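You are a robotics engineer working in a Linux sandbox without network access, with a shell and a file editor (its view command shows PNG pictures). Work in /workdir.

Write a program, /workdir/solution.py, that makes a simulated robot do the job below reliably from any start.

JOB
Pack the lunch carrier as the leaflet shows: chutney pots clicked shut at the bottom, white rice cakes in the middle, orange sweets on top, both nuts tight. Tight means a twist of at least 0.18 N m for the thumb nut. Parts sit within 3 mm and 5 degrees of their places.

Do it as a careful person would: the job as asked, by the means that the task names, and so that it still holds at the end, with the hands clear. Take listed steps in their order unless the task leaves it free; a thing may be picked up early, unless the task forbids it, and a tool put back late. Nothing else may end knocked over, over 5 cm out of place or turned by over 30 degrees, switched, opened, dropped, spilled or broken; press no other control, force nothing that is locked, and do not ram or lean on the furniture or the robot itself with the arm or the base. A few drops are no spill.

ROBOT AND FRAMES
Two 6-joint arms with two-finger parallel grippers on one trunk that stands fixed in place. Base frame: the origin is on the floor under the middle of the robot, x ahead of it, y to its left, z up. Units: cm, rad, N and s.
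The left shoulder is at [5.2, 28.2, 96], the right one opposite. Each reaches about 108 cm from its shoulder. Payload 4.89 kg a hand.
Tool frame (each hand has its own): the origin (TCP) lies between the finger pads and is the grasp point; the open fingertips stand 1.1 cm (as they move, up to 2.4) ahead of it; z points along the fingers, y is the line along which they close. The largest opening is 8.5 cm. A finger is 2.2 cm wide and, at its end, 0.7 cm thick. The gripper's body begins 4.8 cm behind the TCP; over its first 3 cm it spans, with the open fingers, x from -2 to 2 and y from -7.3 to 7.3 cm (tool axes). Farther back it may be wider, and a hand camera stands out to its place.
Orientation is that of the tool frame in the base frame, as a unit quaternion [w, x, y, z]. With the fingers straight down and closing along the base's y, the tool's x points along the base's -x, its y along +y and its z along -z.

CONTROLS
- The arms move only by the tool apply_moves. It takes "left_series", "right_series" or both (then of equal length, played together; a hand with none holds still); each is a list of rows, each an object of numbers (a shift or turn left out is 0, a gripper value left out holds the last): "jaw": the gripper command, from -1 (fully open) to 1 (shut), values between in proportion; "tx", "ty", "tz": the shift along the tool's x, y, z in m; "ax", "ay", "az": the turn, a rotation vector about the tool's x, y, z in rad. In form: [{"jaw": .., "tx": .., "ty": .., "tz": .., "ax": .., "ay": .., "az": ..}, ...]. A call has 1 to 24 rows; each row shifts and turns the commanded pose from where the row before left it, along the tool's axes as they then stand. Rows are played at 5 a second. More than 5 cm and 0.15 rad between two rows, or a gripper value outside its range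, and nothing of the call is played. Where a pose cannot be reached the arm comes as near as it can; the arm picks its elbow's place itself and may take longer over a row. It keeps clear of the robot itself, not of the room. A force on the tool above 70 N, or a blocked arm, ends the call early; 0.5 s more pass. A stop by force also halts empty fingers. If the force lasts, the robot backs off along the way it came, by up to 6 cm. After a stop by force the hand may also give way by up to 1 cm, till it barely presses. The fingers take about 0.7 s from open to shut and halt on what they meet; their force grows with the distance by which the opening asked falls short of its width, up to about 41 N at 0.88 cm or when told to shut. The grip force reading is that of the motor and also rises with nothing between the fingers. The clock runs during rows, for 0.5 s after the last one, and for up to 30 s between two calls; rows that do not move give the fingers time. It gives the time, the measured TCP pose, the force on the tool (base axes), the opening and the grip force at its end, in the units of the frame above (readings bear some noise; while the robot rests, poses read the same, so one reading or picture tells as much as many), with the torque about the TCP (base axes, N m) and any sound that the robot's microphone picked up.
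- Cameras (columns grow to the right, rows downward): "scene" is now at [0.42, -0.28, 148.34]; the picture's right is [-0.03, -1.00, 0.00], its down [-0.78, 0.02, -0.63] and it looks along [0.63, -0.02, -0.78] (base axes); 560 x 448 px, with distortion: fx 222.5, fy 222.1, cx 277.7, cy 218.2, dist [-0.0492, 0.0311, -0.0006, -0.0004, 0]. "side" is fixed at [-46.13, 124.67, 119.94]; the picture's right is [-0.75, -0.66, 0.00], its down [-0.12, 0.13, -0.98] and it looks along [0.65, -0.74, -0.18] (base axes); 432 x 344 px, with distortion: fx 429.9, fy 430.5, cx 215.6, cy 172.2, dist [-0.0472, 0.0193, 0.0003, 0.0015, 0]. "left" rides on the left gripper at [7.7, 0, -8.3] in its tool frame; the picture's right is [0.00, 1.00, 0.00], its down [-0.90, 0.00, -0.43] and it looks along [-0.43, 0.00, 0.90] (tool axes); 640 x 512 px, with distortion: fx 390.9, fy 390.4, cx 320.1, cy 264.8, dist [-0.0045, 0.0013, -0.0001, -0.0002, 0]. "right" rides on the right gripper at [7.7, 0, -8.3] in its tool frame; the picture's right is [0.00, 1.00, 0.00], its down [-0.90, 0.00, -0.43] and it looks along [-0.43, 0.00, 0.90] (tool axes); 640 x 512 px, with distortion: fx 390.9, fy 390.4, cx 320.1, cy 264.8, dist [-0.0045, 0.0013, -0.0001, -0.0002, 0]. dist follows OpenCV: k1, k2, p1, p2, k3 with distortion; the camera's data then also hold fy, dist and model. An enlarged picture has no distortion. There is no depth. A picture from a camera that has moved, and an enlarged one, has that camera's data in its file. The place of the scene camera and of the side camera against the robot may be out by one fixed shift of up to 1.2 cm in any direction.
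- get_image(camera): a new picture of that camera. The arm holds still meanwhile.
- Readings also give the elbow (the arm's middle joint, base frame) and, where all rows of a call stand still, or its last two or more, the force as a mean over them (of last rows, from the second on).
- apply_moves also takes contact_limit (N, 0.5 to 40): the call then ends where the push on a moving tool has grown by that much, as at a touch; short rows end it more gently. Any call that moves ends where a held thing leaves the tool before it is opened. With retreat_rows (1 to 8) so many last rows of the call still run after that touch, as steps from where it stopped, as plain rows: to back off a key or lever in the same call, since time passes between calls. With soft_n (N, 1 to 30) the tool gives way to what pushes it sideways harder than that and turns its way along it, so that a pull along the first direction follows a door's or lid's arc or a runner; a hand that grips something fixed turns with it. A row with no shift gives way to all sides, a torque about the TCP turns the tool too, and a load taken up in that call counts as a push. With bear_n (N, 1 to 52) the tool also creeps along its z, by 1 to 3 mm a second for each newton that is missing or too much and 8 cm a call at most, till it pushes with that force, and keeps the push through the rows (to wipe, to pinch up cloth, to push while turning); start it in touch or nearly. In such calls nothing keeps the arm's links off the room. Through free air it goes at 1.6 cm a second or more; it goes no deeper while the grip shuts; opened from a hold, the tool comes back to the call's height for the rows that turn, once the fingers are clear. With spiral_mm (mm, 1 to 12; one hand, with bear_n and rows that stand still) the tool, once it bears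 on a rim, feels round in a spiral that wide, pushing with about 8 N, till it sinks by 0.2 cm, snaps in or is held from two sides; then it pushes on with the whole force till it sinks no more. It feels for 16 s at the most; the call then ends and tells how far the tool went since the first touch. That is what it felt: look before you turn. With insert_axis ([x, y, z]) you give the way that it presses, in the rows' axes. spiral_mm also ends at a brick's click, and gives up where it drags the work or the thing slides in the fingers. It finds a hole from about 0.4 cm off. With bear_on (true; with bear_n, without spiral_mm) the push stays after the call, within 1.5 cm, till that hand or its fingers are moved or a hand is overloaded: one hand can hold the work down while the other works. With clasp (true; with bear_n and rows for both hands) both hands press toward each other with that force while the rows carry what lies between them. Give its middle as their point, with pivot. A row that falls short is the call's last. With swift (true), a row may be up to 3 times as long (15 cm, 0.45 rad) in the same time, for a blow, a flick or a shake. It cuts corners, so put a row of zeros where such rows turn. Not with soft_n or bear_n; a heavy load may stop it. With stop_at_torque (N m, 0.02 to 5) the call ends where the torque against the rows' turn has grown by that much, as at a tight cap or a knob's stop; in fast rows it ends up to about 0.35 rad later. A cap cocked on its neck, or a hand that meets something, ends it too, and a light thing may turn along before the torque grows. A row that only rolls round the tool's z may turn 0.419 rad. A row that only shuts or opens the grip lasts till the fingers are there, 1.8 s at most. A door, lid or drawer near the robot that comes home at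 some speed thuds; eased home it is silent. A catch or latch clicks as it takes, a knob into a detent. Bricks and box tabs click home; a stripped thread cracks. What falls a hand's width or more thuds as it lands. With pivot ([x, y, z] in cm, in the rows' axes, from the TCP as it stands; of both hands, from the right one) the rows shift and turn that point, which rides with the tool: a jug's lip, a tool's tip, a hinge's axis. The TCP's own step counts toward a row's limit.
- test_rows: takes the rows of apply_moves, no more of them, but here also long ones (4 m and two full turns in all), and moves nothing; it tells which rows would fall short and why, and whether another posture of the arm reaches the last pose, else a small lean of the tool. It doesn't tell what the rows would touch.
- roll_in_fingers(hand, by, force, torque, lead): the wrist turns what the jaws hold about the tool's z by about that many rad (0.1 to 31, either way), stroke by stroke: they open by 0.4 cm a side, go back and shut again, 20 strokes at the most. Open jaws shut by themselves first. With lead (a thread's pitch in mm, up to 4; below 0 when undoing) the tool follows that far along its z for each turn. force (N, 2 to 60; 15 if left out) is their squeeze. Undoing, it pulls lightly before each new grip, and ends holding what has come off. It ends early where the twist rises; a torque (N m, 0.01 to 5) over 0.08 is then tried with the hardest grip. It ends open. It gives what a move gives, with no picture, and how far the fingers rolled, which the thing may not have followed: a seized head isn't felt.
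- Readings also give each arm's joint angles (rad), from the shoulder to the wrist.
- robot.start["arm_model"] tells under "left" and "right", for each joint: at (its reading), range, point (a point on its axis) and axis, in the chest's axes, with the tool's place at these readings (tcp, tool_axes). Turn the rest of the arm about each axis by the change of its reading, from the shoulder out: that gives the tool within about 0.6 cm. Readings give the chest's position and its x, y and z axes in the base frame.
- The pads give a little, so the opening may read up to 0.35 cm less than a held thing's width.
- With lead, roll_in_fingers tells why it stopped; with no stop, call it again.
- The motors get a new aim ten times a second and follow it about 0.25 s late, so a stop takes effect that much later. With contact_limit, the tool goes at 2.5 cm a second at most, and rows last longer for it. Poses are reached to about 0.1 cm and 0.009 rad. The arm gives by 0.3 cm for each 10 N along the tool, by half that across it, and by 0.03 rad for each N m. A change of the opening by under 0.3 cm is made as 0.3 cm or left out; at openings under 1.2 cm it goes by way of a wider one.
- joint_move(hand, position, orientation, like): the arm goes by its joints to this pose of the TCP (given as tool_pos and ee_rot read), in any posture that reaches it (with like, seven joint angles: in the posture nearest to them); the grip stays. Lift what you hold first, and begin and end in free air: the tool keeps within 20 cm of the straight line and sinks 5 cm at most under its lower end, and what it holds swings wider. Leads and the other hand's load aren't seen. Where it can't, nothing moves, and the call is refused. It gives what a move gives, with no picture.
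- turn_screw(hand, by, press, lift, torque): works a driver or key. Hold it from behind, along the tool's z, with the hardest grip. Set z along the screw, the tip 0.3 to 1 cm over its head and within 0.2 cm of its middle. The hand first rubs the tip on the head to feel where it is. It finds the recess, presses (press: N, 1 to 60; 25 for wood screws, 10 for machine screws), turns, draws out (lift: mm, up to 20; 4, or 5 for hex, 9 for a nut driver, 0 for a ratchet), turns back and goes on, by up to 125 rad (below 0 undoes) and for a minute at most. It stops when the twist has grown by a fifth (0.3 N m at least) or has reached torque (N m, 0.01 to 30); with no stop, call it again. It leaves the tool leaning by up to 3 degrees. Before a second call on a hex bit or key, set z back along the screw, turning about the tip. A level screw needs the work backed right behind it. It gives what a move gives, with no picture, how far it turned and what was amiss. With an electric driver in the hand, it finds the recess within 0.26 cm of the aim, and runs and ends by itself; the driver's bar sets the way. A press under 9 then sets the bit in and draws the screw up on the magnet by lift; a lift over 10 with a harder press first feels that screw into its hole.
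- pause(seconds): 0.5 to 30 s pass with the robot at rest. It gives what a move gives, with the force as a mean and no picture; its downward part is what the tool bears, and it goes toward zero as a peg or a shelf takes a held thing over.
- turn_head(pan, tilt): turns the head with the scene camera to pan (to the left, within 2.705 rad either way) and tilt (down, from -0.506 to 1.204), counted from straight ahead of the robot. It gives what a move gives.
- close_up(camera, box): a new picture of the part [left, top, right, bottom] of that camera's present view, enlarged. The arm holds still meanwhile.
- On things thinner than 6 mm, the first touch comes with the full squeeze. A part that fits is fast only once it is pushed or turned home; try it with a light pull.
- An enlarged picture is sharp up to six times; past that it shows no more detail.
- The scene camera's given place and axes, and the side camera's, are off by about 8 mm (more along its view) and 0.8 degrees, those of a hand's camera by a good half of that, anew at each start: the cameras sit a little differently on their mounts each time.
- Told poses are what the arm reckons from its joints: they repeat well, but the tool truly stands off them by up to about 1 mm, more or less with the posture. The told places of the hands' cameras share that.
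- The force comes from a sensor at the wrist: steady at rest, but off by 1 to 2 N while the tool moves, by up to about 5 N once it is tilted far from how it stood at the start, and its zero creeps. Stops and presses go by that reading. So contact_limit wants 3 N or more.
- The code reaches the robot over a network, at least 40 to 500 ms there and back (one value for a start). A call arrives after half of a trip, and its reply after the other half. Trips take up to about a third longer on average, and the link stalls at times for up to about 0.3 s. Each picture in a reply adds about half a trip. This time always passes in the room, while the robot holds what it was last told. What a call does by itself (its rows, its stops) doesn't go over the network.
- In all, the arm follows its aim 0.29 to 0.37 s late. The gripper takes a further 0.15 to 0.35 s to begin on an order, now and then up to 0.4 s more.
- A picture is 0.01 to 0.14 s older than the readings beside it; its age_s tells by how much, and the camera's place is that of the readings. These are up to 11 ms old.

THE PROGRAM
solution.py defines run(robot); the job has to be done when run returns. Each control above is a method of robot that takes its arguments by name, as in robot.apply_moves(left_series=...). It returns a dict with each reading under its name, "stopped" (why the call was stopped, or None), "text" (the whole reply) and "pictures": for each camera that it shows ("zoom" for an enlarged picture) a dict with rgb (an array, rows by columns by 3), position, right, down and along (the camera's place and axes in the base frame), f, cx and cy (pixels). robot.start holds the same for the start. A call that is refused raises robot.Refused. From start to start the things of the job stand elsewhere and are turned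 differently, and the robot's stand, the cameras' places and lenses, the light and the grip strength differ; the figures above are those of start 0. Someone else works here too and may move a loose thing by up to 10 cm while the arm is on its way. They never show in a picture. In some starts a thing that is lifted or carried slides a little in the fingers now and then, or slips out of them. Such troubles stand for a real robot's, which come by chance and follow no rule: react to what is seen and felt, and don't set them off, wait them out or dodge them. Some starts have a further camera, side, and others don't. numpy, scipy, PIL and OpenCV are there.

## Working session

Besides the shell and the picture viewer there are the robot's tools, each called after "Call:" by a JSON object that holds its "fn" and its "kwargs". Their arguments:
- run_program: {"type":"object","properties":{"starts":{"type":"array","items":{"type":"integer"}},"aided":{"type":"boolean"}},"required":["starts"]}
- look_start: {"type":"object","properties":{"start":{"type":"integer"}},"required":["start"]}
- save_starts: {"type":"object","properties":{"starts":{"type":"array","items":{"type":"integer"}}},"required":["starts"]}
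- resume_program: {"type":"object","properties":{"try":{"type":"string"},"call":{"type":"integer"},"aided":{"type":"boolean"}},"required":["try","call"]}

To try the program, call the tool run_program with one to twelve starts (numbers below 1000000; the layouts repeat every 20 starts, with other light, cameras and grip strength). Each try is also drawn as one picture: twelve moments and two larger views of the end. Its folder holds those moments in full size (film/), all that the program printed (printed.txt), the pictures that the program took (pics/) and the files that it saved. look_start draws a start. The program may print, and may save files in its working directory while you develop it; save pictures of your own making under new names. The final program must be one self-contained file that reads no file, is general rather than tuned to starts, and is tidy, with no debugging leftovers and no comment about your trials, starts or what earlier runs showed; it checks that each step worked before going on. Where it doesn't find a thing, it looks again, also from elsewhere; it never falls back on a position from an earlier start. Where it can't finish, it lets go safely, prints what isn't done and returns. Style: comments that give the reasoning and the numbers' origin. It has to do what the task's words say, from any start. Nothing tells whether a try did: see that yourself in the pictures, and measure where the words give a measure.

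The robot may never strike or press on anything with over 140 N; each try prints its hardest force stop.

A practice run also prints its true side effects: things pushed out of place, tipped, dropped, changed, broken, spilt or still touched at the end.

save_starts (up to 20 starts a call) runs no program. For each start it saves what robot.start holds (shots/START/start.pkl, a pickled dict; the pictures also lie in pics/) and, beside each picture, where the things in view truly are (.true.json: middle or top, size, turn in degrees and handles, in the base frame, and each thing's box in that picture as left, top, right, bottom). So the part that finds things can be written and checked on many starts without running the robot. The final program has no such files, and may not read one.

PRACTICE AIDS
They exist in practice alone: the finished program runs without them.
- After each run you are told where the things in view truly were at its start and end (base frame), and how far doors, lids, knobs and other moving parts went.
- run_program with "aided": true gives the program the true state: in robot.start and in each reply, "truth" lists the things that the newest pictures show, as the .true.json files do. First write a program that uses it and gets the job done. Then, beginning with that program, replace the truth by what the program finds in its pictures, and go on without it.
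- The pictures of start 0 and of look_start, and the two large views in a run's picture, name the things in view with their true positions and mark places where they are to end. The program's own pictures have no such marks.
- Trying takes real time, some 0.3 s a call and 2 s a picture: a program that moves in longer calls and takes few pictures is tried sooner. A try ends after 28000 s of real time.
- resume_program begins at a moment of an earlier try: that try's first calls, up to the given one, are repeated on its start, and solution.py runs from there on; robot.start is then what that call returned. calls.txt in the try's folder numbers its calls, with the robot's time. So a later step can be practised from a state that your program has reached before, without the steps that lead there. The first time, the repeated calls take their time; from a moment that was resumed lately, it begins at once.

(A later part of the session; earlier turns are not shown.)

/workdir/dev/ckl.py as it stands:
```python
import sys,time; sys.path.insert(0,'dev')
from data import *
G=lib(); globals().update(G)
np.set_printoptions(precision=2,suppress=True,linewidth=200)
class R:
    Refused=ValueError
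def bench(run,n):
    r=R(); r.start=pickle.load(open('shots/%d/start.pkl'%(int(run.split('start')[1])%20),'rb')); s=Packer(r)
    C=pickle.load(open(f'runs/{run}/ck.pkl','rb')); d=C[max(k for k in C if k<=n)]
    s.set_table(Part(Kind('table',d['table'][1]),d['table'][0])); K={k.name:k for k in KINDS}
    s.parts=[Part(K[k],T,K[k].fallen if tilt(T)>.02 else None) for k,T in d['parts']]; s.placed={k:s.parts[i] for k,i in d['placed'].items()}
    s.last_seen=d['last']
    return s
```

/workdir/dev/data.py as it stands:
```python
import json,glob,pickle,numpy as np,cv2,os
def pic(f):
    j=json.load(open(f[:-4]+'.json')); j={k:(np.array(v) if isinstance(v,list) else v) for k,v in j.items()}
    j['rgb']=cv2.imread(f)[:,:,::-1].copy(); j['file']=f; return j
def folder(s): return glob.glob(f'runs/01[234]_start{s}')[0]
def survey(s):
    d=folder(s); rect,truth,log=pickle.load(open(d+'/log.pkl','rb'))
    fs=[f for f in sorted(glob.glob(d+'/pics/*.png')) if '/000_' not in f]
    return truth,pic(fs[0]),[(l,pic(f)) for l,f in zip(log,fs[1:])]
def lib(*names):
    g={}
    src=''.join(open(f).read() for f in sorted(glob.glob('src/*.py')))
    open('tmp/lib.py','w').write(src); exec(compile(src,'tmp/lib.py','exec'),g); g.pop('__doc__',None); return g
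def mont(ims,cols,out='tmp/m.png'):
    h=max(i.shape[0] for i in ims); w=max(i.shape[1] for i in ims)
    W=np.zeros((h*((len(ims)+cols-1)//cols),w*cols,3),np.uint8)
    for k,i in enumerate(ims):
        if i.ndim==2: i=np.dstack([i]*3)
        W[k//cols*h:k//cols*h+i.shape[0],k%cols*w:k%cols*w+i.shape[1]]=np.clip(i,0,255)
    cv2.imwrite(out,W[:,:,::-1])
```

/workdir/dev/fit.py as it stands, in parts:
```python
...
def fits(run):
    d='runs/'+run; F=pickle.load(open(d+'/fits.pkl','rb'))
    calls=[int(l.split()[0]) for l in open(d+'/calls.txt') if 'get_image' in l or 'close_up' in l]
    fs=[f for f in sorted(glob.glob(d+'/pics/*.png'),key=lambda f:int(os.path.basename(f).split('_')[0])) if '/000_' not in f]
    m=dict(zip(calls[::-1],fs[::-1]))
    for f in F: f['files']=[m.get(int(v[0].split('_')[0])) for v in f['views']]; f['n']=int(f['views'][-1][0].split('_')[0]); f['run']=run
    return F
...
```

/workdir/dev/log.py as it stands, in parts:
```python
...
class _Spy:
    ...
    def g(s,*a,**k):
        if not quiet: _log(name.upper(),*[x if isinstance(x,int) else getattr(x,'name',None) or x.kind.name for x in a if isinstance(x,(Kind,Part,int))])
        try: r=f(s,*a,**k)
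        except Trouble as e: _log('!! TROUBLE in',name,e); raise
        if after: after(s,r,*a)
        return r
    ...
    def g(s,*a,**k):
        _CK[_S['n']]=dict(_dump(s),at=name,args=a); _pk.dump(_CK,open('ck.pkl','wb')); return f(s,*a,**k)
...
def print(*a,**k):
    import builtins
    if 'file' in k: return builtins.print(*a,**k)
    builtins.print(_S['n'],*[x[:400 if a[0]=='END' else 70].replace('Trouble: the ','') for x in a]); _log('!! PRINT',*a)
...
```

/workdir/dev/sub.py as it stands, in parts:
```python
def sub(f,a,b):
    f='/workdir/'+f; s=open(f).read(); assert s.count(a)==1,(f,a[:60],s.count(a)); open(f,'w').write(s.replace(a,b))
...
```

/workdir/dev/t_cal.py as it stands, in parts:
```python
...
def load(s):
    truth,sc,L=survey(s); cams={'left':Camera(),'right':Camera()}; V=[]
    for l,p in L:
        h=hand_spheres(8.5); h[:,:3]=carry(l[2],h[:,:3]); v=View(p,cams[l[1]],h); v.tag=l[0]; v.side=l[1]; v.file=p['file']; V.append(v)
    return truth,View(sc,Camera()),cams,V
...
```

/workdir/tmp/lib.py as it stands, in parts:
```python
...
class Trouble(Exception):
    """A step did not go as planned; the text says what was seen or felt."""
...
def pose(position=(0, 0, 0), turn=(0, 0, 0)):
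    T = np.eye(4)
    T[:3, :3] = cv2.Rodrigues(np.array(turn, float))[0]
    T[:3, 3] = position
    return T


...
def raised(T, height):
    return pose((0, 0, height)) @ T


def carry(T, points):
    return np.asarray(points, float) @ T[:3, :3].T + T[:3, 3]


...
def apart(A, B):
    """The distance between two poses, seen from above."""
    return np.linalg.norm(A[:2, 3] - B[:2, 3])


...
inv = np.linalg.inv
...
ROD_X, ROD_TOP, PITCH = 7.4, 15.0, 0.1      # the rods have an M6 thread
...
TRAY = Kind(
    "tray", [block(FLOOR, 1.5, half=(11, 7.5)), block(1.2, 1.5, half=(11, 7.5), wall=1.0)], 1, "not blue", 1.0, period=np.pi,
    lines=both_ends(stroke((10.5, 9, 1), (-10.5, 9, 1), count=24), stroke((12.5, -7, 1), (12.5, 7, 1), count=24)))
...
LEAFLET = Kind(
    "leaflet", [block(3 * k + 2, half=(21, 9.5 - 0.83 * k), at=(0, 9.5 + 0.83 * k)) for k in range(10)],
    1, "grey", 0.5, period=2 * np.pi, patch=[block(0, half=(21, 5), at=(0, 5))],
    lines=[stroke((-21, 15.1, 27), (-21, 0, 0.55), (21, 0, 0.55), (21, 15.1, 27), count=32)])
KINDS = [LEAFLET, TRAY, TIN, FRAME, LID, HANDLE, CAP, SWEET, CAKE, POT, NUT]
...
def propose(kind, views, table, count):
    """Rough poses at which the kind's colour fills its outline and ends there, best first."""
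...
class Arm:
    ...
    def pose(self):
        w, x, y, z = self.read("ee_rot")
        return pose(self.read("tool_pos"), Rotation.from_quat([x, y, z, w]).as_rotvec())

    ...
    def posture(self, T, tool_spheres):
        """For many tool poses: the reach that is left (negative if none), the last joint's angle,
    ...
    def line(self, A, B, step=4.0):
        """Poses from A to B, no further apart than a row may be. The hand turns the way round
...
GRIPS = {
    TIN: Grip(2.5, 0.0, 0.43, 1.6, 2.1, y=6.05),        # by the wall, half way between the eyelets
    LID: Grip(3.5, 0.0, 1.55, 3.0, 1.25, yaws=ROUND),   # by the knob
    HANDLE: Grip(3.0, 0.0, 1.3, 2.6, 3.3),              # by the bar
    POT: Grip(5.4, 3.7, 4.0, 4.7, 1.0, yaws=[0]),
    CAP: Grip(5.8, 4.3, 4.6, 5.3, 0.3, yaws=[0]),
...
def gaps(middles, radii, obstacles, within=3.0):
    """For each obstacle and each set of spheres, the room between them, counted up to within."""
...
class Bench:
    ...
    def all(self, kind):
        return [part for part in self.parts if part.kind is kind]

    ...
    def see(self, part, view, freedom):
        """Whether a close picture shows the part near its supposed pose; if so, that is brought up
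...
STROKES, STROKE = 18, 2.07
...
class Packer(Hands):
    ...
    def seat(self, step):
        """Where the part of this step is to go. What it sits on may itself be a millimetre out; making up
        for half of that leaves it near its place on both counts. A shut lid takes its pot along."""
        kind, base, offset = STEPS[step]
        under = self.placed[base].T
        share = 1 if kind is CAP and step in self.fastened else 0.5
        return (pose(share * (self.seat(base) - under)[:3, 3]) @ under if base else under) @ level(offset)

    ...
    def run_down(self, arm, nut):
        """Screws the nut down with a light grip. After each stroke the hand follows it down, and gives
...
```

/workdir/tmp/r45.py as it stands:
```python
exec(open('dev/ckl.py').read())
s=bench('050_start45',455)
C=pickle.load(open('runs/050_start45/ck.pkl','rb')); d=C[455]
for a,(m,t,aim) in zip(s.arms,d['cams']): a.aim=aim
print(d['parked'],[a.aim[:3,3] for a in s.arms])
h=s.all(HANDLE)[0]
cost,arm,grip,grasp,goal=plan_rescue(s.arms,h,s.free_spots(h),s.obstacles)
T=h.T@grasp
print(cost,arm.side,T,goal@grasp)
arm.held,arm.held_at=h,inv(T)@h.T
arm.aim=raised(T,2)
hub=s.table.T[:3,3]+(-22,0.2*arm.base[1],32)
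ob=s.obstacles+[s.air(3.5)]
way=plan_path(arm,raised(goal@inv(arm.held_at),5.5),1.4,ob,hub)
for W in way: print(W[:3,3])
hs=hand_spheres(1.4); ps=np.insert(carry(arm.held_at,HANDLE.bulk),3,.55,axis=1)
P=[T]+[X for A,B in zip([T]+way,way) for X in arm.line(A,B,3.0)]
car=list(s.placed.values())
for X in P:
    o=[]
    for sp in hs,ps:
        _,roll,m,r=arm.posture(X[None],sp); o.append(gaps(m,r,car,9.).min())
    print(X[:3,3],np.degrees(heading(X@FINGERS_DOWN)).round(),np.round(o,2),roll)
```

```bash
cd /workdir && cat dev/acc.py dev/offs.py; python3 dev/offs.py runs/050_start*; OMP_NUM_THREADS=1 python3 dev/acc.py runs/050_start*
```

```text
# contents: own estimate at the end (vs tin, vs frame) and last truth seen (vs tin, vs frame), mm
import sys; sys.path.insert(0,'dev')
from data import *
G=lib(); globals().update(G)
N={'frame':'carrier frame','tin':'lunch tin','handle':'carrier handle','sweet':'sweet ball'}
for d in sys.argv[1:]:
    C=pickle.load(open(d+'/ck.pkl','rb')); out=[]
    for steps,nxt in (((1,4,5),6),((6,7,8),9),((9,10,11),12)):
        c=[c for n,c in sorted(C.items()) if all(s in c['placed'] for s in steps) and nxt not in c['placed']]
        if not c: continue
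        c=c[-1]; P={k:c['parts'][i][1] for k,i in c['placed'].items()}; t=inv(P[0])@P[steps[0]]
        s='T%+.1f%+.1f/%+.1f'%(*(10*t[:2,3]),np.degrees(wrap(heading(t),np.pi)))
        for k in steps[1:]:
            a=(inv(P[0])@P[k])[:2,3]; w=min((carry(t,(0,y,0))[:2] for y in(3,-3)),key=lambda w:np.linalg.norm(w-a))
            s+=' (%+.1f%+.1f)'%tuple(10*(a-w))
        out.append(s)
    print(d[-2:],' | '.join(out))
# true offsets (mm, in the tin's frame) of the contents over time, and the measured ones
import sys; sys.path.insert(0,'dev')
from fit import *
for run in sys.argv[1:]:
    H={}
    for f in pickle.load(open(run+'/fits.pkl','rb')):
        tr=f['views'][-1][4] or []
        for t in tr:
            if t['name'] in('chutney pot','rice cake','sweet ball'):
                for u in tr:
                    if u['name']=='lunch tin' and abs(u['centre'][2]-t['centre'][2]-.4)<.4 and np.hypot(*np.subtract(u['centre'],t['centre'])[:2])<5:
                        T=level(u['centre'],np.radians(u['yaw'])); c=carry(inv(T),t['centre'])[:2]; s=np.sign(c[1]); e=10*(c*s-(0,3)); h=H.setdefault((t['name'].split()[-1],s),[])
                        if not h or np.linalg.norm(h[-1][1]-e)>1.3: h.append([f['views'][-1][0][:5],e,None])
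                        if f['by']=='confirm' and NAME.get(f['kind'],f['kind'])==t['name'] and np.hypot(*(f['T'][:2,3]-t['centre'][:2]))<1 and h[-1][2] is None:
                            Tt=max([T for k,T in f['others'] if k=='tin'],key=lambda T:T[2,3]); c=carry(inv(Tt),f['T'][:3,3])[:2]; h[-1][2]=10*(c*np.sign(c[1])-(0,3))
    F=lambda e:'%.0f,%.0f'%tuple(np.rint(e)+0) if e is not None else ''
    print(run[14:],'; '.join(k[0]+' '+' '.join('%s%s(%s)'%(n[-1] if i==0 else n+':',F(e),F(m)) for i,(n,e,m) in enumerate(h)) for k,h in H.items()))
36 pot r1,1(1,1) 695_l:0,0(); pot r-1,0(0,1) 244_r:0,-1() 554_l:1,-1() 708_l:0,0(); cake r-1,0(-1,0) 566_r:0,-1() 708_l:-1,0(); cake r0,0(0,0) 566_r:0,1() 708_l:0,0(); ball r0,-2(0,-1) 554_l:-1,-1() 708_l:0,-1(); ball r0,1(0,1) 708_l:0,0() 811_r:0,1()
37 pot r1,1(1,0) 676_l:1,2() 701_l:1,1(); pot r-1,0(-1,0) 191_r:1,0() 200_r:-1,-2(); cake r-1,0(0,1); cake r-1,0(0,1); ball r0,0(0,0) 816_r:1,1() 862_r:0,0(); ball r1,0(0,-1) 576_r:0,-2() 701_l:1,0()
38 pot r1,1(0,1) 797_r:-1,0(); pot r1,-1(0,-1) 222_r:0,-2() 510_r:-1,-1(); cake r1,0(1,0); cake r-1,0(0,0); ball r0,0(-1,1) 510_r:-1,1() 639_l:1,1(); ball r1,-1(1,-1) 498_r:-1,0() 639_l:1,-1() 754_r:-1,-1() 765_l:0,-2() 797_r:1,-1()
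39 pot r0,0(1,0); pot r0,-1(0,-1) 195_r:-1,-1() 482_r:0,-1() 609_l:-1,-1() 622_l:0,-1(); cake r-1,0(0,0) 771_l:1,0(); cake r0,-1(0,-1); ball r-1,0(0,1) 482_r:0,0(); ball r1,0(0,-1) 609_l:0,-1() 723_r:1,0()
40 pot r1,0(0,0) 153_r:-1,0(); pot r1,0(0,0); cake r0,0(-1,1); cake r-1,0(-1,-1) 478_r:0,-1(); ball r1,0(0,0) 478_r:-1,0() 767_r:1,0(); ball r1,0(1,-1)
45 pot r-1,-1(0,0) 165_r:-1,1() 492_r:-1,0() 691_l:-1,-2() 704_l:-1,0() 847_l:-1,-2(); pot r0,0(0,0) 492_r:2,1() 551_l:1,1(); cake r0,0(0,0) 492_r:4,2(); cake r-1,0(0,0) 492_r:-2,-3(); ball r-1,0(0,0) 492_r:5,4() 551_l:5,6(); ball r0,0(0,0) 492_r:-4,-6() 562_r:-4,-7() 704_l:-4,-6()
46 pot r-1,0(0,0); pot r1,-1(2,-1) 173_r:0,-1(0,0); cake r-1,0(0,0); cake r-1,0(0,0) 509_r:0,0(); ball r1,1(0,0) 509_r:-1,0(); ball r0,0(1,-1)
47 pot r0,0(0,0) 177_r:1,0() 194_r:0,0(); pot r0,0(0,1) 528_r:-1,0() 630_l:0,0(); cake r0,1(0,0) 515_r:0,0(); cake r1,-1(1,-1); ball r0,0(0,0); ball r1,0(1,0) 528_r:1,-1() 769_r:0,-2()
48 pot r0,0(0,0); pot r0,0(0,0); cake r1,0(1,0); cake r0,-1(0,-1); ball r0,0(-1,0) 618_l:0,1() 755_r:0,0(); ball r0,0(0,0)
49 pot r0,1(0,1); pot r1,0(0,0) 185_r:1,-1() 223_r:-1,-2() 510_r:1,-1(); cake r-1,0(0,0) 612_l:1,0() 653_l:-1,0() 802_r:1,0(); cake r1,0(1,-1); ball r1,0(0,1); ball r-1,0(0,-1)
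51 pot r0,0(0,0) 692_l:1,1(); pot r-1,0(-1,0) 227_r:-1,-2() 593_r:-1,0(); cake r0,1(-1,1); cake r0,0(0,-1) 593_r:0,-2() 730_l:-1,0() 920_r:-1,-2(); ball r1,0(0,0); ball r-1,-1(1,-1) 593_r:1,0() 717_l:0,-1() 804_l:1,0() 920_r:-1,0()
55 pot r-1,0(0,0) 245_r:0,0() 753_l:-1,0(); pot r1,0(0,0) 245_r:0,0(0,0) 623_r:1,0(); cake r0,0(1,0); cake r0,0(-1,0) 913_l:-2,0(); ball r0,0(0,0); ball r0,-1(0,-1)
36 T-0.0+1.1/+0.1 (+0.3+0.6) (-0.4+0.4) | T+0.5-0.6/+0.3 (-0.4+0.1) (-0.3-0.5) | T+0.2-0.1/-0.2 (-0.1-0.8) (-0.3-0.6)
37 T-0.8+0.7/+0.0 (+0.9+1.1) (+0.2+1.2) | T+0.1+0.1/-0.2 (-0.3+0.5) (-0.0-0.6) | T-0.1-0.3/-0.2 (+0.1+0.3) (-0.2+1.0)
38 T-0.3-0.6/-0.2 (+0.6+1.0) (-0.4+1.7) | T-0.6+0.1/-0.6 (+0.8-0.3) (-0.1+0.1) | T+0.3-0.5/-0.3 (-0.7+0.5) (-0.8+0.7)
39 T-0.1+0.4/+0.1 (+0.3+1.4) (-0.2+0.9) | T+0.1-0.7/+0.8 (+0.4-0.2) (+0.1+0.7) | T+0.3+0.1/+0.0 (-0.5+0.6) (-0.5+1.1)
40 T+1.3+1.2/-0.2 (-0.0+0.2) (-0.4+0.9) | T+0.3+0.8/-0.3 (-1.1+0.7) (+0.6+0.5) | T+0.7-0.2/-0.1 (-0.2-0.1) (-0.8+0.5)
45 T+0.3+1.3/-0.1 (+0.4+1.0) (-0.1+0.7) | T+0.3+0.9/+0.2 (+0.2-0.3) (+0.2-0.2) | T-0.0-0.2/+0.0 (-0.5+0.2) (-0.1-0.2)
46 T+0.9+0.4/+0.3 (-0.7+0.3) (-0.0+1.2) | T-0.1+0.8/+0.3 (-0.5+0.0) (+0.2+0.3) | T-0.2-0.5/-0.3 (-0.3+0.2) (-0.5+1.0)
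47 T-0.0+1.0/+0.0 (+0.4+0.5) (+0.1+0.5) | T+0.5-0.1/+0.1 (+0.2-0.1) (-0.6+1.0) | T-0.0+0.0/-0.3 (+0.0-0.2) (-0.8+0.5)
48 T-0.1+1.0/+0.1 (+0.2+1.0) (+0.1+0.5) | T+0.3-0.7/-0.2 (+0.7-0.2) (-0.1+1.2) | T+0.3+0.2/+0.2 (-0.6+0.3) (-0.4-0.1)
49 T+0.2+0.4/-0.1 (+0.4+0.8) (-0.2+1.5) | T+0.1+0.9/+0.4 (-0.1-0.1) (-0.8+0.5) | T-0.6+0.4/+0.3 (+0.3+0.5) (+0.4+0.9)
51 T-0.5+1.2/-0.2 (+0.3+0.8) (+0.7+1.2) | T+0.3-0.5/+0.5 (-0.7+1.2) (-0.3+1.2) | T-0.4-0.0/+0.2 (+0.3+0.4) (-1.0+0.9)
55 T+0.6+1.0/+0.1 (-0.2+1.0) (-0.5+0.4) | T-0.5+0.3/+0.2 (+0.5+0.2) (+1.0+0.2) | T-0.3+0.3/+0.4 (+0.4+0.5) (-0.2+0.7)
```

```bash
cd /workdir && awk '$1>=70 && $1<=200' runs/050_start40/log.txt | grep -v "plan " | cut -c1-170 | head -120
```

```text
  71  169.6      apply r {'contact_limit': 5} [77.45, -21.53, 77.66] F [-0.1, -0.4, 0.5] Mz 0.01 w 5.43 g 0.0  
  72  171.4      apply r  [77.45, -21.53, 77.67] F [0.0, -0.7, 0.8] Mz 0.01 w 3.96 g 17.9  
  73  171.4   fit check_hold chutney pot q 1.00 c 1.00 moved [ 0.   -0.02  0.  ] [0. 0. 0.] err [ 0.06 -0.04  0.05] tilt 0
  73  171.4   fit check_hold chutney pot q 1.00 c 1.00 moved [ 0.01 -0.02 -0.01] [0. 0. 0.] err [ 0.06 -0.05  0.04] tilt 0
  77  182.9   fit check_hold chutney pot q 0.94 c 1.00 moved [ 0.03 -0.02  0.  ] [-0.  0. -0.] err [ 0.1   0.01 -0.06] tilt 0
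  77  182.9   fit check_hold chutney pot q 0.94 c 1.00 moved [ 0.01 -0.02  0.03] [-0.  0. -0.] err [ 0.09 -0.   -0.03] tilt 0
  78  182.9   fit follow_carrier tin q 0.95 moved [-0.01  0.01 -0.02] [0. 0. 0.] err [ 0.11  0.05 -0.02] tilt 0 yaw -0.2
  81  189.6      apply r {'contact_limit': 4} [74.69, -1.04, 79.31] F [-0.4, 0.1, 0.1] Mz 0.02 w 3.96 g 17.5  
  82  189.6   fit check_hold chutney pot q 0.94 c 0.97 moved [ 0.02  0.02 -0.  ] [-0. -0. -0.] err [ 0.13  0.01 -0.01] tilt 0
  82  189.6   fit check_hold chutney pot q 0.94 c 0.97 moved [-0.    0.02  0.02] [-0. -0. -0.] err [ 0.12 -0.    0.02] tilt 0
  86  195.3      apply r {'contact_limit': 4} [74.73, -1.05, 78.65] F [0.0, 0.2, -0.3] Mz 0.02 w 3.96 g 18.3  
  87  197.8      apply r {'contact_limit': 3} [74.75, -1.05, 78.23] F [0.0, -0.5, 2.8] Mz 0.03 w 3.96 g 17.7  
  88  199.3      apply r  [74.72, -1.06, 78.15] F [-0.3, 0.1, 0.7] Mz 0.02 w 4.69 g 0.0  
  91  205.4      apply r  [73.07, -2.4, 99.59] F [-0.4, -0.5, 0.5] Mz 0.0 w 8.51 g 0.0  
  92  205.4   fit follow_carrier tin q 0.96 moved [ 0.02 -0.02 -0.01] [ 0.   0.  -0.1] err [ 0.12  0.03 -0.01] tilt 0 yaw -0.3
  92  205.4   fit confirm chutney pot q 0.34 c 0.00 moved [-0.26  0.48  0.  ] [ 0.  0. -0.] err [-4.   -3.68  0.05] tilt 0
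  92  205.4   fit confirm chutney pot q 0.89 c 1.00 moved [ 0.04 -0.01  0.  ] [ 0.  0. -0.] err [0.07 0.05 0.05] tilt 0
  92  205.4   fit inspect frame q 0.79 moved [-0.01 -0.01  0.  ] [0.  0.  0.1] err [0.07 0.05 0.  ] tilt 0 yaw -0.2
  92  205.4   placed 0 1 2
  92  205.4 PUT 3
  93  207.8      apply r  [73.08, -2.39, 99.59] F [-0.2, -0.4, 0.0] Mz -0.01 w 5.43 g 0.1  
  95  212.2   fit reach chutney pot q 1.00 c 0.94 moved [-0.06 -0.01  0.  ] [ 0.  0. -0.] err [ 0.13 -0.06  0.05] tilt 0
  98  218.2      apply r {'contact_limit': 5} [75.12, -27.25, 77.72] F [0.2, -0.2, 0.7] Mz 0.02 w 5.43 g 0.1  
  99  219.9      apply r  [75.12, -27.25, 77.74] F [0.1, -0.2, 0.7] Mz 0.02 w 3.96 g 18.5  
 100  219.9   fit check_hold chutney pot q 1.00 c 0.43 moved [-0.02 -0.01  0.  ] [ 0.  0. -0.] err [ 0.01 -0.05  0.05] tilt 0
 100  219.9   fit check_hold chutney pot q 1.00 c 0.43 moved [-0.01 -0.01 -0.02] [ 0.  0. -0.] err [ 0.02 -0.06  0.04] tilt 0
 103  226.4   fit check_hold chutney pot q 0.93 c 1.00 moved [-0.01 -0.01  0.  ] [-0. -0. -0.] err [0.06 0.02 0.02] tilt 0
 103  226.4   fit check_hold chutney pot q 0.93 c 1.00 moved [-0.01 -0.01  0.01] [-0. -0. -0.] err [0.05 0.02 0.03] tilt 0
 104  226.4   fit follow_carrier tin q 0.95 moved [ 0.    0.02 -0.02] [0.  0.  0.1] err [ 0.14  0.04 -0.02] tilt 0 yaw -0.2
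 107  233.2      apply r {'contact_limit': 4} [70.6, -5.27, 79.38] F [0.2, 0.3, 0.5] Mz 0.02 w 3.96 g 18.4  
 108  233.2   fit check_hold chutney pot q 0.94 c 0.97 moved [0.03 0.03 0.  ] [ 0. -0.  0.] err [ 0.11  0.05 -0.01] tilt 0
 108  233.2   fit check_hold chutney pot q 0.94 c 0.97 moved [0.   0.03 0.04] [ 0. -0.  0.] err [0.08 0.03 0.03] tilt 0
 112  239.0      apply r {'contact_limit': 4} [70.61, -5.27, 78.72] F [0.0, -0.8, 0.2] Mz 0.0 w 3.96 g 18.2  
 113  241.5      apply r {'contact_limit': 3} [70.6, -5.29, 78.33] F [0.3, 0.2, 0.7] Mz 0.02 w 3.96 g 18.4  the force on the tool changed by as much as was as
 114  243.0      apply r  [70.6, -5.29, 78.33] F [0.2, 0.0, 0.6] Mz 0.01 w 4.69 g 0.1  
 117  249.0      apply r  [73.12, -2.48, 99.67] F [-0.2, -0.2, 0.2] Mz 0.0 w 8.51 g 0.1  
 118  249.0   fit follow_carrier tin q 0.98 moved [ 0.01 -0.02 -0.01] [ 0.  0. -0.] err [ 0.13  0.03 -0.01] tilt 0 yaw -0.2
 118  249.0   fit confirm chutney pot q 0.78 c 0.00 moved [0.02 0.06 0.  ] [ 0.  0. -0.] err [0.12 0.01 0.05] tilt 0
 118  249.0   fit confirm chutney pot q 0.86 c 1.00 moved [ 0. -0.  0.] [ 0.  0. -0.] err [0.08 0.04 0.05] tilt 0
 118  249.0   fit inspect frame q 0.83 moved [0.01 0.   0.  ] [ 0.   0.  -0.1] err [0.08 0.05 0.  ] tilt 0 yaw -0.2
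 118  249.0   placed 0 1 2 3
 118  249.0 PUT 4
 119  251.2      apply r  [73.12, -2.48, 99.67] F [0.1, -0.2, 0.0] Mz -0.01 w 5.83 g 0.1  
 121  255.8   fit reach pot lid q 0.98 c 1.00 moved [-0.02  0.    0.  ] [0. 0. 0.] err [0.09 0.05 0.  ] tilt 0
 124  262.0      apply r {'contact_limit': 5} [83.38, -12.95, 76.53] F [-0.4, 0.2, 0.8] Mz 0.02 w 5.83 g 0.1  
 125  263.8      apply r  [83.38, -12.94, 76.55] F [0.2, 0.1, 3.4] Mz 0.02 w 4.64 g 18.6  
 126  263.8   fit check_hold pot lid q 0.92 c 1.00 moved [-0.03  0.03  0.  ] [0. 0. 0.] err [ 0.06 -0.03  0.  ] tilt 0
 126  263.8   fit check_hold pot lid q 0.95 c 1.00 moved [-0.04  0.02  0.02] [0. 0. 0.] err [ 0.05 -0.04  0.03] tilt 0
 129  270.9   fit check_hold pot lid q 0.88 c 1.00 moved [-0.01 -0.02  0.  ] [ 0. -0.  0.] err [ 0.07 -0.02 -0.06] tilt 0
 129  270.9   fit check_hold pot lid q 0.89 c 1.00 moved [-0.02 -0.02  0.02] [ 0. -0.  0.] err [ 0.06 -0.03 -0.03] tilt 0
 130  270.9   fit follow_carrier tin q 0.96 moved [-0.02  0.   -0.04] [0.  0.  0.1] err [ 0.12  0.04 -0.04] tilt 0 yaw -0.2
 130  270.9   fit put chutney pot q 0.98 c 0.23 moved [-0.   -0.01  0.  ] [0. 0. 0.] err [0.05 0.06 0.05] tilt 0
 133  276.7      apply r {'contact_limit': 4} [74.72, -1.0, 81.02] F [0.1, -0.1, 0.6] Mz 0.01 w 4.64 g 17.9  
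 134  276.7   fit check_hold pot lid q 0.85 c 1.00 moved [ 0.02 -0.    0.  ] [-0.  0.  0.] err [ 0.02 -0.01 -0.03] tilt 0
 134  276.7   fit check_hold pot lid q 0.89 c 1.00 moved [-0.03  0.    0.1 ] [-0.  0.  0.] err [-0.02 -0.04  0.08] tilt 0
 137  281.3      apply r {'contact_limit': 4} [74.74, -1.01, 79.86] F [0.2, -0.3, 0.6] Mz 0.01 w 4.64 g 18.8  
 138  283.9      apply r {'contact_limit': 3} [74.72, -1.0, 79.47] F [0.1, 0.2, 3.3] Mz 0.03 w 4.64 g 18.7  
 139  286.0      apply r  [74.72, -1.02, 79.34] F [0.0, -0.2, 0.4] Mz 0.0 w 5.37 g 0.0  
 142  292.2      apply r  [73.05, -2.44, 99.77] F [-0.1, -0.2, 0.4] Mz -0.01 w 8.51 g 0.0  
 143  292.2   fit follow_carrier tin q 0.94 moved [-0.01 -0.01  0.01] [ 0.   0.  -0.1] err [0.11 0.04 0.01] tilt 0 yaw -0.2
 143  292.2   fit confirm pot lid q 1.00 c 0.00 moved [ 0.16 -0.1   0.  ] [0. 0. 0.] err [-4.09 -4.47  0.  ] tilt 0
 143  292.2   fit confirm pot lid q 0.92 c 1.00 moved [-0.01  0.15  0.  ] [0. 0. 0.] err [0.14 0.08 0.  ] tilt 0
 143  292.2   fit confirm chutney pot q 0.79 c 0.00 moved [-0.    0.01  0.  ] [0. 0. 0.] err [0.1  0.03 0.05] tilt 0
 143  292.2   fit inspect frame q 0.83 moved [0.   0.02 0.  ] [ 0.   0.  -0.1] err [0.08 0.07 0.  ] tilt 0 yaw -0.3
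 143  292.2   placed 0 1 2 3 4
 143  292.2 PRESS_SHUT pot lid
 144  294.8      apply r  [73.05, -2.44, 99.77] F [-0.3, -0.3, 0.4] Mz 0.0 w 0.0 g 30.2  
 149  307.9      apply r {'contact_limit': 25} [74.92, -0.85, 80.36] F [-0.6, -0.4, 3.8] Mz 0.0 w 0.0 g 30.5 snap the force on the tool changed by as much as was as
 152  313.6      apply r  [73.08, -2.41, 99.53] F [-0.5, -0.8, 0.2] Mz 0.0 w 8.51 g 0.1  
 153  313.6   fit follow_carrier tin q 0.97 moved [ 0.02  0.03 -0.  ] [ 0.   0.  -0.1] err [0.05 0.05 0.  ] tilt 0 yaw -0.4
 153  313.6   fit confirm pot lid q 0.94 c 1.00 moved [ 0.04 -0.07  0.  ] [0. 0. 0.] err [0.16 0.01 0.1 ] tilt 0
 153  313.6   fit confirm chutney pot q 0.78 c 0.00 moved [0. 0. 0.] [0. 0. 0.] err [0.04 0.04 0.05] tilt 0
 153  313.6   fit inspect frame q 0.79 moved [-0.01 -0.04  0.  ] [0.  0.  0.2] err [0.09 0.06 0.  ] tilt 0 yaw -0.2
 153  313.6   placed 0 1 2 3 4
 153  313.6 PUT 5
 154  315.8      apply r  [73.08, -2.41, 99.53] F [-0.4, -0.7, 0.7] Mz -0.02 w 5.83 g 0.0  
 156  320.4   fit reach pot lid q 0.98 c 1.00 moved [-0.02  0.03  0.  ] [ 0.  0. -0.] err [ 0.05 -0.02  0.  ] tilt 0
 160  328.0      apply r {'contact_limit': 5} [88.89, -7.59, 76.53] F [0.0, 0.2, 1.1] Mz 0.01 w 5.83 g 0.1  
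 161  329.4      apply r  [88.89, -7.59, 76.54] F [0.0, 0.0, 1.0] Mz 0.02 w 4.55 g 18.3  
 162  329.4   fit check_hold pot lid q 0.98 c 1.00 moved [-0.01  0.08  0.  ] [ 0.  0. -0.] err [ 0.07 -0.02  0.  ] tilt 0
 162  329.4   fit check_hold pot lid q 0.99 c 1.00 moved [-0.03  0.08  0.04] [ 0.  0. -0.] err [ 0.07 -0.04  0.04] tilt 0
 166  338.9   fit check_hold pot lid q 0.86 c 1.00 moved [ 0.01 -0.04 -0.  ] [-0. -0. -0.] err [ 0.06  0.   -0.01] tilt 0
 166  338.9   fit check_hold pot lid q 0.87 c 1.00 moved [ 0.   -0.04  0.01] [-0. -0. -0.] err [ 0.05 -0.    0.  ] tilt 0
 167  338.9   fit follow_carrier tin q 0.97 moved [-0.01  0.02 -0.03] [0.  0.  0.1] err [ 0.06  0.07 -0.03] tilt 0 yaw -0.3
 167  338.9   fit put chutney pot q 0.95 c 0.18 moved [-0.   -0.04  0.  ] [0. 0. 0.] err [0.02 0.03 0.05] tilt 0
 170  344.7      apply r {'contact_limit': 4} [70.66, -5.23, 81.04] F [0.1, -0.1, 0.9] Mz 0.01 w 4.55 g 18.5  
 171  344.7   fit check_hold pot lid q 0.88 c 1.00 moved [-0.03  0.04 -0.  ] [-0.  0. -0.] err [ 0.02 -0.05  0.  ] tilt 0
 171  344.7   fit check_hold pot lid q 0.85 c 1.00 moved [-0.    0.05 -0.05] [-0.  0. -0.] err [ 0.03 -0.02 -0.05] tilt 0
 174  349.5      apply r {'contact_limit': 4} [70.65, -5.23, 79.85] F [-0.5, -0.4, 0.8] Mz 0.01 w 4.55 g 18.4  
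 175  352.0      apply r {'contact_limit': 3} [70.65, -5.22, 79.48] F [0.2, -0.5, 1.7] Mz 0.01 w 4.55 g 18.5  the force on the tool changed by as much as was as
 176  353.9      apply r  [70.65, -5.22, 79.48] F [0.0, -0.5, 0.8] Mz 0.02 w 5.28 g 0.1  
 179  359.8      apply r  [73.0, -2.38, 99.66] F [-0.1, -0.6, 0.2] Mz -0.01 w 8.47 g 0.0  
 180  359.8   fit follow_carrier tin q 0.95 moved [-0.02 -0.03 -0.02] [ 0.   0.  -0.1] err [ 0.02  0.06 -0.01] tilt 0 yaw -0.4
 180  359.8   fit confirm pot lid q 0.94 c 0.82 moved [0.   0.12 0.  ] [ 0.  0. -0.] err [0.05 0.01 0.  ] tilt 0
 180  359.8   fit confirm pot lid q 0.90 c 1.00 moved [ 0.02 -0.01  0.  ] [ 0.  0. -0.] err [0.14 0.   0.1 ] tilt 0
 180  359.8   fit inspect frame q 0.76 moved [-0.    0.01  0.  ] [ 0.  0. -0.] err [0.06 0.08 0.  ] tilt 0 yaw -0.3
 180  359.8   placed 0 1 2 3 4 5
 180  359.8 PRESS_SHUT pot lid
 181  362.5      apply r  [73.01, -2.39, 99.66] F [0.0, -1.0, -0.1] Mz -0.03 w 0.0 g 32.9  
 186  375.2      apply r {'contact_limit': 25} [70.7, -5.14, 80.36] F [-0.9, -0.8, 3.8] Mz -0.01 w 0.0 g 29.5 snap the force on the tool changed by as much as was as
 189  381.1      apply r  [73.04, -2.45, 99.55] F [-0.6, -0.6, 0.6] Mz -0.01 w 8.51 g 0.0  
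 190  381.1   fit inspect pot lid q 0.93 c 1.00 moved [0.01 0.01 0.  ] [ 0.  0. -0.] err [0.15 0.   0.1 ] tilt 0
 190  381.1   fit follow_carrier tin q 0.96 moved [ 0.03  0.   -0.02] [0. 0. 0.] err [ 0.05  0.04 -0.01] tilt 0 yaw -0.4
 190  381.1   fit confirm pot lid q 0.95 c 0.84 moved [ 0.01 -0.    0.  ] [0. 0. 0.] err [ 0.08 -0.01  0.1 ] tilt 0
 190  381.1   fit confirm pot lid q 0.92 c 1.00 moved [-0.03 -0.    0.  ] [0. 0. 0.] err [0.16 0.   0.1 ] tilt 0
 190  381.1   fit inspect frame q 0.78 moved [ 0.   -0.02  0.  ] [0.  0.  0.1] err [0.07 0.05 0.  ] tilt 0 yaw -0.2
 190  381.1   placed 0 1 2 3 4 5
 190  381.1 SET_ASIDE handle
 191  383.9      apply l  [40.64, 41.31, 110.96] F [-0.1, -0.3, -0.6] Mz 0.02 w 2.99 g 0.1  
 195  395.0   fit reach handle q 0.97 moved [-0.04 -0.05  0.  ] [ 0.   0.  -0.1] err [-0.02 -0.01  0.05] tilt 0 yaw -0.1
 199  401.9      apply l {'contact_limit': 5} [78.64, 4.18, 79.79] F [0.2, -0.1, -0.2] Mz 0.02 w 2.99 g 0.0  
 200  403.8      apply l  [78.64, 4.18, 79.81] F [0.1, -0.2, 0.4] Mz 0.0 w 1.36 g 40.1  
```

```bash
cd /workdir && cat > tmp/tinb.py <<'E'
import sys; sys.path.insert(0,'dev')
from data import *
G=lib(); globals().update(G)
np.set_printoptions(precision=1,suppress=True,linewidth=200)
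for d in sys.argv[1:]:
    F=pickle.load(open(d+'/fits.pkl','rb')); last=None; out=[]
    for i,f in enumerate(F):
        if f['kind']=='tin' and f['by']=='check_hold': last=f; firm=F[i-1]
        if f['kind']=='tin' and f['by']=='confirm' and last is not None and f['q']>.6:
            fing=last['views'][0][3]; tip=fing[fing[:,2].argsort()[:6],:3].mean(0)
            side=np.sign(carry(inv(f['T']),tip)[1])
            fr=[g for g in F[i:] if g['kind']=='frame'][0]
            a=side*10*(inv(f['T'])@fr['T'])[:2,3]*-1
            b=side*10*(inv(f['T'])@firm['T'])[:2,3]*-1
            out.append('%s%+d fr%s held%s'%(last['views'][0][0][4],side,a,b)); last=None
    print(d[-2:],' | '.join(out))
E
OMP_NUM_THREADS=1 python3 tmp/tinb.py runs/050_start*
```

```text
36 l-1 fr[-0.4 -1.1] held[ 0.3 -2.3] | l-1 fr[-0.5  0.3] held[-0.1 -0.7] | l-1 fr[ 0.3 -0.5] held[-0.3 -0.4]
37 l-1 fr[0.9 0.4] held[0.9 0.3] | l-1 fr[-0.1  0.1] held[-0.  -0.2] | l-1 fr[0.1 0.7] held[1.4 0.8]
38 l-1 fr[0.8 1.1] held[1.3 0.3] | l-1 fr[ 0.4 -0.1] held[0.5 0.3] | l+1 fr[ 0.4 -0.5] held[ 0.4 -0.9]
39 l-1 fr[-0.1  0.5] held[0.3 1.1] | l-1 fr[0.2 0.5] held[-0.1  0.5] | l-1 fr[-0.3 -0.1] held[-0.4  0. ]
40 r-1 fr[-1.1 -0.8] held[-0.7 -1.2] | l-1 fr[-0.2 -0.6] held[ 0.9 -0.7] | l-1 fr[-0.4  0.4] held[0.8 1. ]
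45 l-1 fr[-0. -1.] held[ 0.2 -1.1] | l-1 fr[-0.2 -1.2] held[ 0.3 -1. ] | l+1 fr[-0.1 -0.1] held[-0.  -0.7]
46 l-1 fr[-0.7  0. ] held[-0.3 -0.2] | l-1 fr[-0.  -0.7] held[ 1. -1.] | l-1 fr[0.2 0.5] held[ 0.7 -0.7]
47 r-1 fr[ 0.4 -0.7] held[ 1.6 -0.5] | l-1 fr[-0.7  0.1] held[ 0.  -0.2] | l-1 fr[0.3 0.2] held[ 0.8 -0.1]
48 l-1 fr[ 0.3 -0.4] held[-0.7  0.2] | l-1 fr[-0.3  0.7] held[0.7 0.8] | l-1 fr[-0.2 -0.3] held[ 0.4 -0.5]
49 l-1 fr[0.1 0.1] held[0.1 0.2] | l+1 fr[0.1 0.9] held[-0.2  0.5] | l-1 fr[ 1.  -0.1] held[ 1.3 -0.5]
51 l-1 fr[ 0.9 -1. ] held[ 1.7 -0.8] | l-1 fr[-0.3  0.5] held[0.7 0.6] | l-1 fr[0.9 0.5] held[ 1.9 -0.1]
55 l-1 fr[-0.4 -0.4] held[-0.2  0.9] | l-1 fr[0.7 0.2] held[ 0.8 -0.1] | l-1 fr[0.6 0.1] held[1.5 1. ]
```

```bash
cd /workdir && cp -r src dev/src_050 && cat dev/sub.py dev/both.sh dev/build.sh && cat > tmp/e.py <<'E'
import sys; sys.path.insert(0,'dev')
from sub import sub
sub('f_job','''                    apart(part.T, other.T) < min(kind.radius, other.kind.radius) / 2 for other in self.parts if other.kind is not TRAY)
''','''                    apart(part.T, other.T) < min(kind.radius, other.kind.radius) / 2
                    for other in self.parts if other.kind not in (TRAY, LEAFLET))
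''')
sub('f_job','''        self.last_seen = self.table.T[:3, 3]
''','''        self.last_seen = self.table.T[:3, 3]
        if self.missing:
            raise Trouble(f"a {self.missing[0].name} is not in sight")
''')
sub('f_job','''    @property
    def tier(self):''','''    @property
    def missing(self):
        return [kind for kind in KINDS if len(self.all(kind)) < kind.count]

    @property
    def tier(self):''')
sub('f_job','''            wanted = kind.count - len(self.all(kind))
            rated = []
            for score, T in propose(kind, views, self.table, kind.count + 3) if wanted else ():''','''            rated = []
            for score, T in propose(kind, views, self.table, kind.count + 3):''')
sub('f_job','''        for kind in KINDS:
            rated''','''        for kind in self.missing:
            rated''')
sub('f_job','and not taken and len(self.all(kind)) < kind.count:','and not taken and kind in self.missing:')
sub('g_pack','if len(self.all(kind)) < kind.count and self.see(','if kind in self.missing and self.see(')
sub('g_pack','''        for kind in GRIPS:
            if len(self.all(kind)) < kind.count:
''','''        for kind in self.missing:
            if kind in GRIPS:
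''')
sub('f_job','''        other, hub = self.other(arm), self.table.T[:3, 3] + (-22, 0.2 * arm.base[1], 32)
''','''        other, hubs = self.other(arm), self.table.T[:3, 3] + [(-22, 0.2 * arm.base[1], 32), (-12, 0.8 * arm.base[1], 32)]
''')
sub('f_job','obstacles, hub)','obstacles, hubs)')
sub('e_plan','obstacles, hub):','obstacles, hubs):')
sub('e_plan','by way of the hub, a place in free air where it can turn.','by way of one of the hubs, places in free air where it can turn.')
sub('e_plan','''    for margin, by_hub in itertools.product((1.5, 0.25, -0.5), (False, True)):''','''    for margin, detour in itertools.product((1.5, 0.7, 0.25, -0.5), ((), *hubs[:, None])):''')
sub('e_plan','for T in (up, over) if by_hub), over]','for hub in detour for T in (up, over)), over]')
sub('e_plan','arm.line(A, B, 1.5)], margin)','arm.line(A, B, max(margin, 0.7))], margin)')
sub('g_pack','''    def run_down(self, arm, nut):
        """Screws the nut down with a light grip. After each stroke the hand follows it down, and gives
        way to the rod's sideways push, which brings it onto the rod's axis."""
        for _ in range(STROKES):
''','''    def run_down(self, arm, step):
        """Screws the nut down with a light grip. After each stroke the hand follows it down, and gives
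        way to the rod's sideways push, which brings it onto the rod's axis."""
        nut, descent = self.placed[step], PITCH * STROKE / (2 * np.pi)
        for _ in range(round((self.seat(step) - nut.T)[2, 3] / descent), STROKES):
''')
sub('g_pack','[:2], -PITCH * STROKE / (2 * np.pi)))','[:2], -descent))')
sub('g_pack','self.run_down(arm, part)','self.run_down(arm, unfastened[0])')
E
python3 tmp/e.py; sed -i 's/^hub=.*/hub=s.table.T[:3,3]+[(-22,0.2*arm.base[1],32),(-12,0.8*arm.base[1],32)]/' tmp/r45.py; time OMP_NUM_THREADS=1 python3 tmp/r45.py | sed -n 9,32p
```

```text
def sub(f,a,b):
    f='/workdir/'+f; s=open(f).read(); assert s.count(a)==1,(f,a[:60],s.count(a)); open(f,'w').write(s.replace(a,b))
def cut(f,a,z,b):
    f='/workdir/'+f; s=open(f).read(); assert s.count(a)==1,(f,a[:60],s.count(a)); i=s.index(a); j=s.index(z,i+1) if z else len(s); open(f,'w').write(s[:i]+b+s[j:])
#!/bin/bash
export OMP_NUM_THREADS=1 OPENBLAS_NUM_THREADS=1; cd /workdir
python3 $1 $(seq 0 9) > tmp/a.txt 2>&1 & python3 $1 $(seq 10 19) > tmp/b.txt 2>&1; wait; cat tmp/a.txt tmp/b.txt
#!/bin/bash
cd /workdir; cat src/*.py > solution.py
if [ "$1" != final ]; then cat dev/log.py >> solution.py; [ -n "$1" ] && cat "$1" >> solution.py; fi
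python3 -c "import solution"Traceback (most recent call last):
  File "/workdir/tmp/e.py", line 3, in <module>
    sub('f_job','''                    apart(part.T, other.T) < min(kind.radius, other.kind.radius) / 2 for other in self.parts if other.kind is not TRAY)
    ~~~^^^^^^^^^^^^^^^^^^^^^^^^^^^^^^^^^^^^^^^^^^^^^^^^^^^^^^^^^^^^^^^^^^^^^^^^^^^^^^^^^^^^^^^^^^^^^^^^^^^^^^^^^^^^^^^^^^^^^^^^^^^^^^^^^^^^^^^^^^^^^^^^^^^
    ''','''                    apart(part.T, other.T) < min(kind.radius, other.kind.radius) / 2
    ^^^^^^^^^^^^^^^^^^^^^^^^^^^^^^^^^^^^^^^^^^^^^^^^^^^^^^^^^^^^^^^^^^^^^^^^^^^^^^^^^^^^^^^^^^^
                        for other in self.parts if other.kind not in (TRAY, LEAFLET))
                        ^^^^^^^^^^^^^^^^^^^^^^^^^^^^^^^^^^^^^^^^^^^^^^^^^^^^^^^^^^^^^
    ''')
    ^^^^
  File "/workdir/dev/sub.py", line 2, in sub
    f='/workdir/'+f; s=open(f).read(); assert s.count(a)==1,(f,a[:60],s.count(a)); open(f,'w').write(s.replace(a,b))
                       ~~~~^^^
FileNotFoundError: [Errno 2] No such file or directory: '/workdir/f_job'
Traceback (most recent call last):
  File "/workdir/tmp/r45.py", line 14, in <module>
    way=plan_path(arm,raised(goal@inv(arm.held_at),5.5),1.4,ob,hub)
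  File "tmp/lib.py", line 1030, in plan_path
    way = [up, *(pose(hub - T[:3, 3]) @ T for T in (up, over) if by_hub), over]
          ^^^^^^^^^^^^^^^^^^^^^^^^^^^^^^^^^^^^^^^^^^^^^^^^^^^^^^^^^^^^^^^^^^^^^
  File "tmp/lib.py", line 1030, in <genexpr>
    way = [up, *(pose(hub - T[:3, 3]) @ T for T in (up, over) if by_hub), over]
                 ~~~~^^^^^^^^^^^^^^^^
  File "tmp/lib.py", line 23, in pose
    T[:3, 3] = position
    ~^^^^^^^
ValueError: could not broadcast input array from shape (2,3) into shape (3,)

real	0m1.287s
user	0m1.195s
sys	0m0.091s
```

```bash
cd /workdir && sed -i "s#f='/workdir/'+f;#f='/workdir/'+(f if '/' in f else 'src/'+f+'.py');#" dev/sub.py && python3 tmp/e.py; time OMP_NUM_THREADS=1 python3 tmp/r45.py | sed -n 9,32p
```

```text
[77.39  6.3  91.16]
[ 46.8    3.35 110.26]
[46.8   3.35 85.26]
[77.39  6.3  80.16] -47.0 [0.23 1.6 ] [0.51]
[77.39  6.3  82.91] -47.0 [0.54 1.6 ] [0.51]
[77.39  6.3  85.66] -47.0 [1.01 1.65] [0.51]
[77.39  6.3  88.41] -47.0 [1.4  1.65] [0.51]
[77.39  6.3  91.16] -47.0 [2.35 1.74] [0.51]
[75.03  6.07 92.63] -45.0 [2.38 0.46] [0.47]
[72.68  5.84 94.1 ] -43.0 [ 3.49 -0.11] [0.44]
[70.33  5.62 95.57] -41.0 [4.44 1.36] [0.4]
[67.97  5.39 97.04] -39.0 [5.76 1.51] [0.36]
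[65.62  5.16 98.51] -37.0 [7.22 2.9 ] [0.32]
[63.27  4.94 99.98] -35.0 [8.21 4.37] [0.28]
[ 60.91   4.71 101.45] -33.0 [9.   5.87] [0.24]
[ 58.56   4.48 102.92] -31.0 [9.   7.84] [0.2]
[ 56.21   4.26 104.39] -29.0 [9. 9.] [0.16]
[ 53.85   4.03 105.86] -28.0 [9. 9.] [0.12]
[ 51.5    3.8  107.33] -26.0 [9. 9.] [0.07]
[ 49.15   3.58 108.79] -24.0 [9. 9.] [0.03]
[ 46.8    3.35 110.26] -22.0 [9. 9.] [-0.02]
[ 46.8    3.35 109.07] -22.0 [9. 9.] [-0.02]
[ 46.8    3.35 107.88] -22.0 [9. 9.] [-0.02]
[ 46.8    3.35 106.69] -22.0 [9. 9.] [-0.02]
real	0m3.059s
user	0m2.967s
sys	0m0.067s
```

```bash
cd /workdir && cat >> tmp/r45.py <<'E'
print('---')
sp=np.vstack([hs,ps]); ob=[o for o in ob if o is not h]
for up in (0,2,4,6,9,10,11,12,16):
    X=raised(arm.aim,up); spare,_,m,r=arm.posture(X[None],sp); g=gaps(m,r,ob,3.)[:,0]; print(up,spare,[(o.kind.name,round(x,2)) for o,x in zip(ob,g) if x<2])
for hb in hub:
  print(hb)
  A=raised(arm.aim,9)
  for X in arm.line(A,pose(hb-A[:3,3])@A,2)[:8]:
    spare,_,m,r=arm.posture(X[None],sp); g=gaps(m,r,ob,3.)[:,0]; print(X[:3,3],spare,[(o.kind.name,round(x,2)) for o,x in zip(ob,g) if x<2])
E
OMP_NUM_THREADS=1 python3 tmp/r45.py | sed -n '/---/,$p'
```

```text
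---
0 [2.08] [('table', np.float64(1.75)), ('tin', np.float64(1.6)), ('tin', np.float64(1.28)), ('tin', np.float64(0.5)), ('carrier lid', np.float64(0.43)), ('leaflet', np.float64(1.76)), ('air', np.float64(-1.75))]
2 [1.75] [('tin', np.float64(1.6)), ('tin', np.float64(1.29)), ('tin', np.float64(0.64)), ('carrier lid', np.float64(0.64)), ('air', np.float64(0.25))]
4 [1.36] [('tin', np.float64(1.96)), ('tin', np.float64(1.65)), ('tin', np.float64(1.39)), ('carrier lid', np.float64(1.36))]
6 [0.93] [('tin', np.float64(1.65)), ('tin', np.float64(1.39)), ('carrier lid', np.float64(1.4))]
9 [0.2] [('tin', np.float64(1.74)), ('carrier lid', np.float64(1.75))]
10 [-0.07] [('tin', np.float64(1.74)), ('carrier lid', np.float64(1.75))]
11 [-0.35] [('tin', np.float64(1.74)), ('carrier lid', np.float64(1.75))]
12 [-0.64] [('tin', np.float64(1.99)), ('carrier lid', np.float64(1.81))]
16 [-1.91] []
[ 53.5    8.9  106.01]
[75.79  6.47 92.15] [1.4] [('tin', np.float64(1.24)), ('carrier lid', np.float64(1.25))]
[74.2   6.64 93.14] [2.57] [('tin', np.float64(0.25)), ('carrier lid', np.float64(0.26))]
[72.61  6.82 94.13] [3.72] [('tin', np.float64(0.52)), ('sweet', np.float64(1.5)), ('carrier lid', np.float64(-0.08))]
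[71.02  6.99 95.12] [4.84] [('tin', np.float64(1.51)), ('carrier lid', np.float64(0.91))]
[69.42  7.16 96.11] [5.93] [('carrier lid', np.float64(1.9))]
[67.83  7.34 97.1 ] [6.99] [('carrier lid', np.float64(1.97))]
[66.24  7.51 98.09] [8.01] []
[64.65  7.68 99.08] [9.] []
[ 63.5   34.09 106.01]
[76.61  7.84 91.99] [1.31] []
[75.84  9.39 92.81] [2.38] []
[75.07 10.93 93.64] [3.43] []
[74.3  12.47 94.46] [4.45] []
[73.53 14.02 95.29] [5.43] []
[72.76 15.56 96.11] [6.38] []
[71.99 17.11 96.94] [7.3] []
[71.21 18.65 97.76] [8.18] []
```

```bash
cd /workdir && cat >> tmp/r45.py <<'E'
print('+++',s.table.T[:3,3],arm.base)
A=raised(arm.aim,6)
for X in arm.line(A,pose(hub[1]-A[:3,3])@A,3):
    spare,_,m,r=arm.posture(X[None],sp); g=gaps(m,r,ob,3.)[:,0]; print(X[:3,3],spare,[(o.kind.name,round(float(x),2)) for o,x in zip(ob,g) if x<2])
E
OMP_NUM_THREADS=1 python3 tmp/r45.py | sed -n '/+++/,$p'
```

```text
+++ [75.5   0.5  74.01] [ 5.99 41.99 96.  ]
[76.23  8.61 89.65] [2.58] [('carrier lid', 1.99)]
[75.07 10.93 91.14] [4.15] []
[73.91 13.25 92.62] [5.65] []
[72.76 15.56 94.11] [7.06] []
[71.6  17.88 95.6 ] [8.38] []
[70.44 20.19 97.09] [9.61] []
[69.29 22.51 98.57] [10.74] []
[ 68.13  24.83 100.06] [11.77] []
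[ 66.97  27.14 101.55] [12.7] []
[ 65.81  29.46 103.03] [13.53] []
[ 64.66  31.78 104.52] [14.24] []
[ 63.5   34.09 106.01] [14.84] []
```

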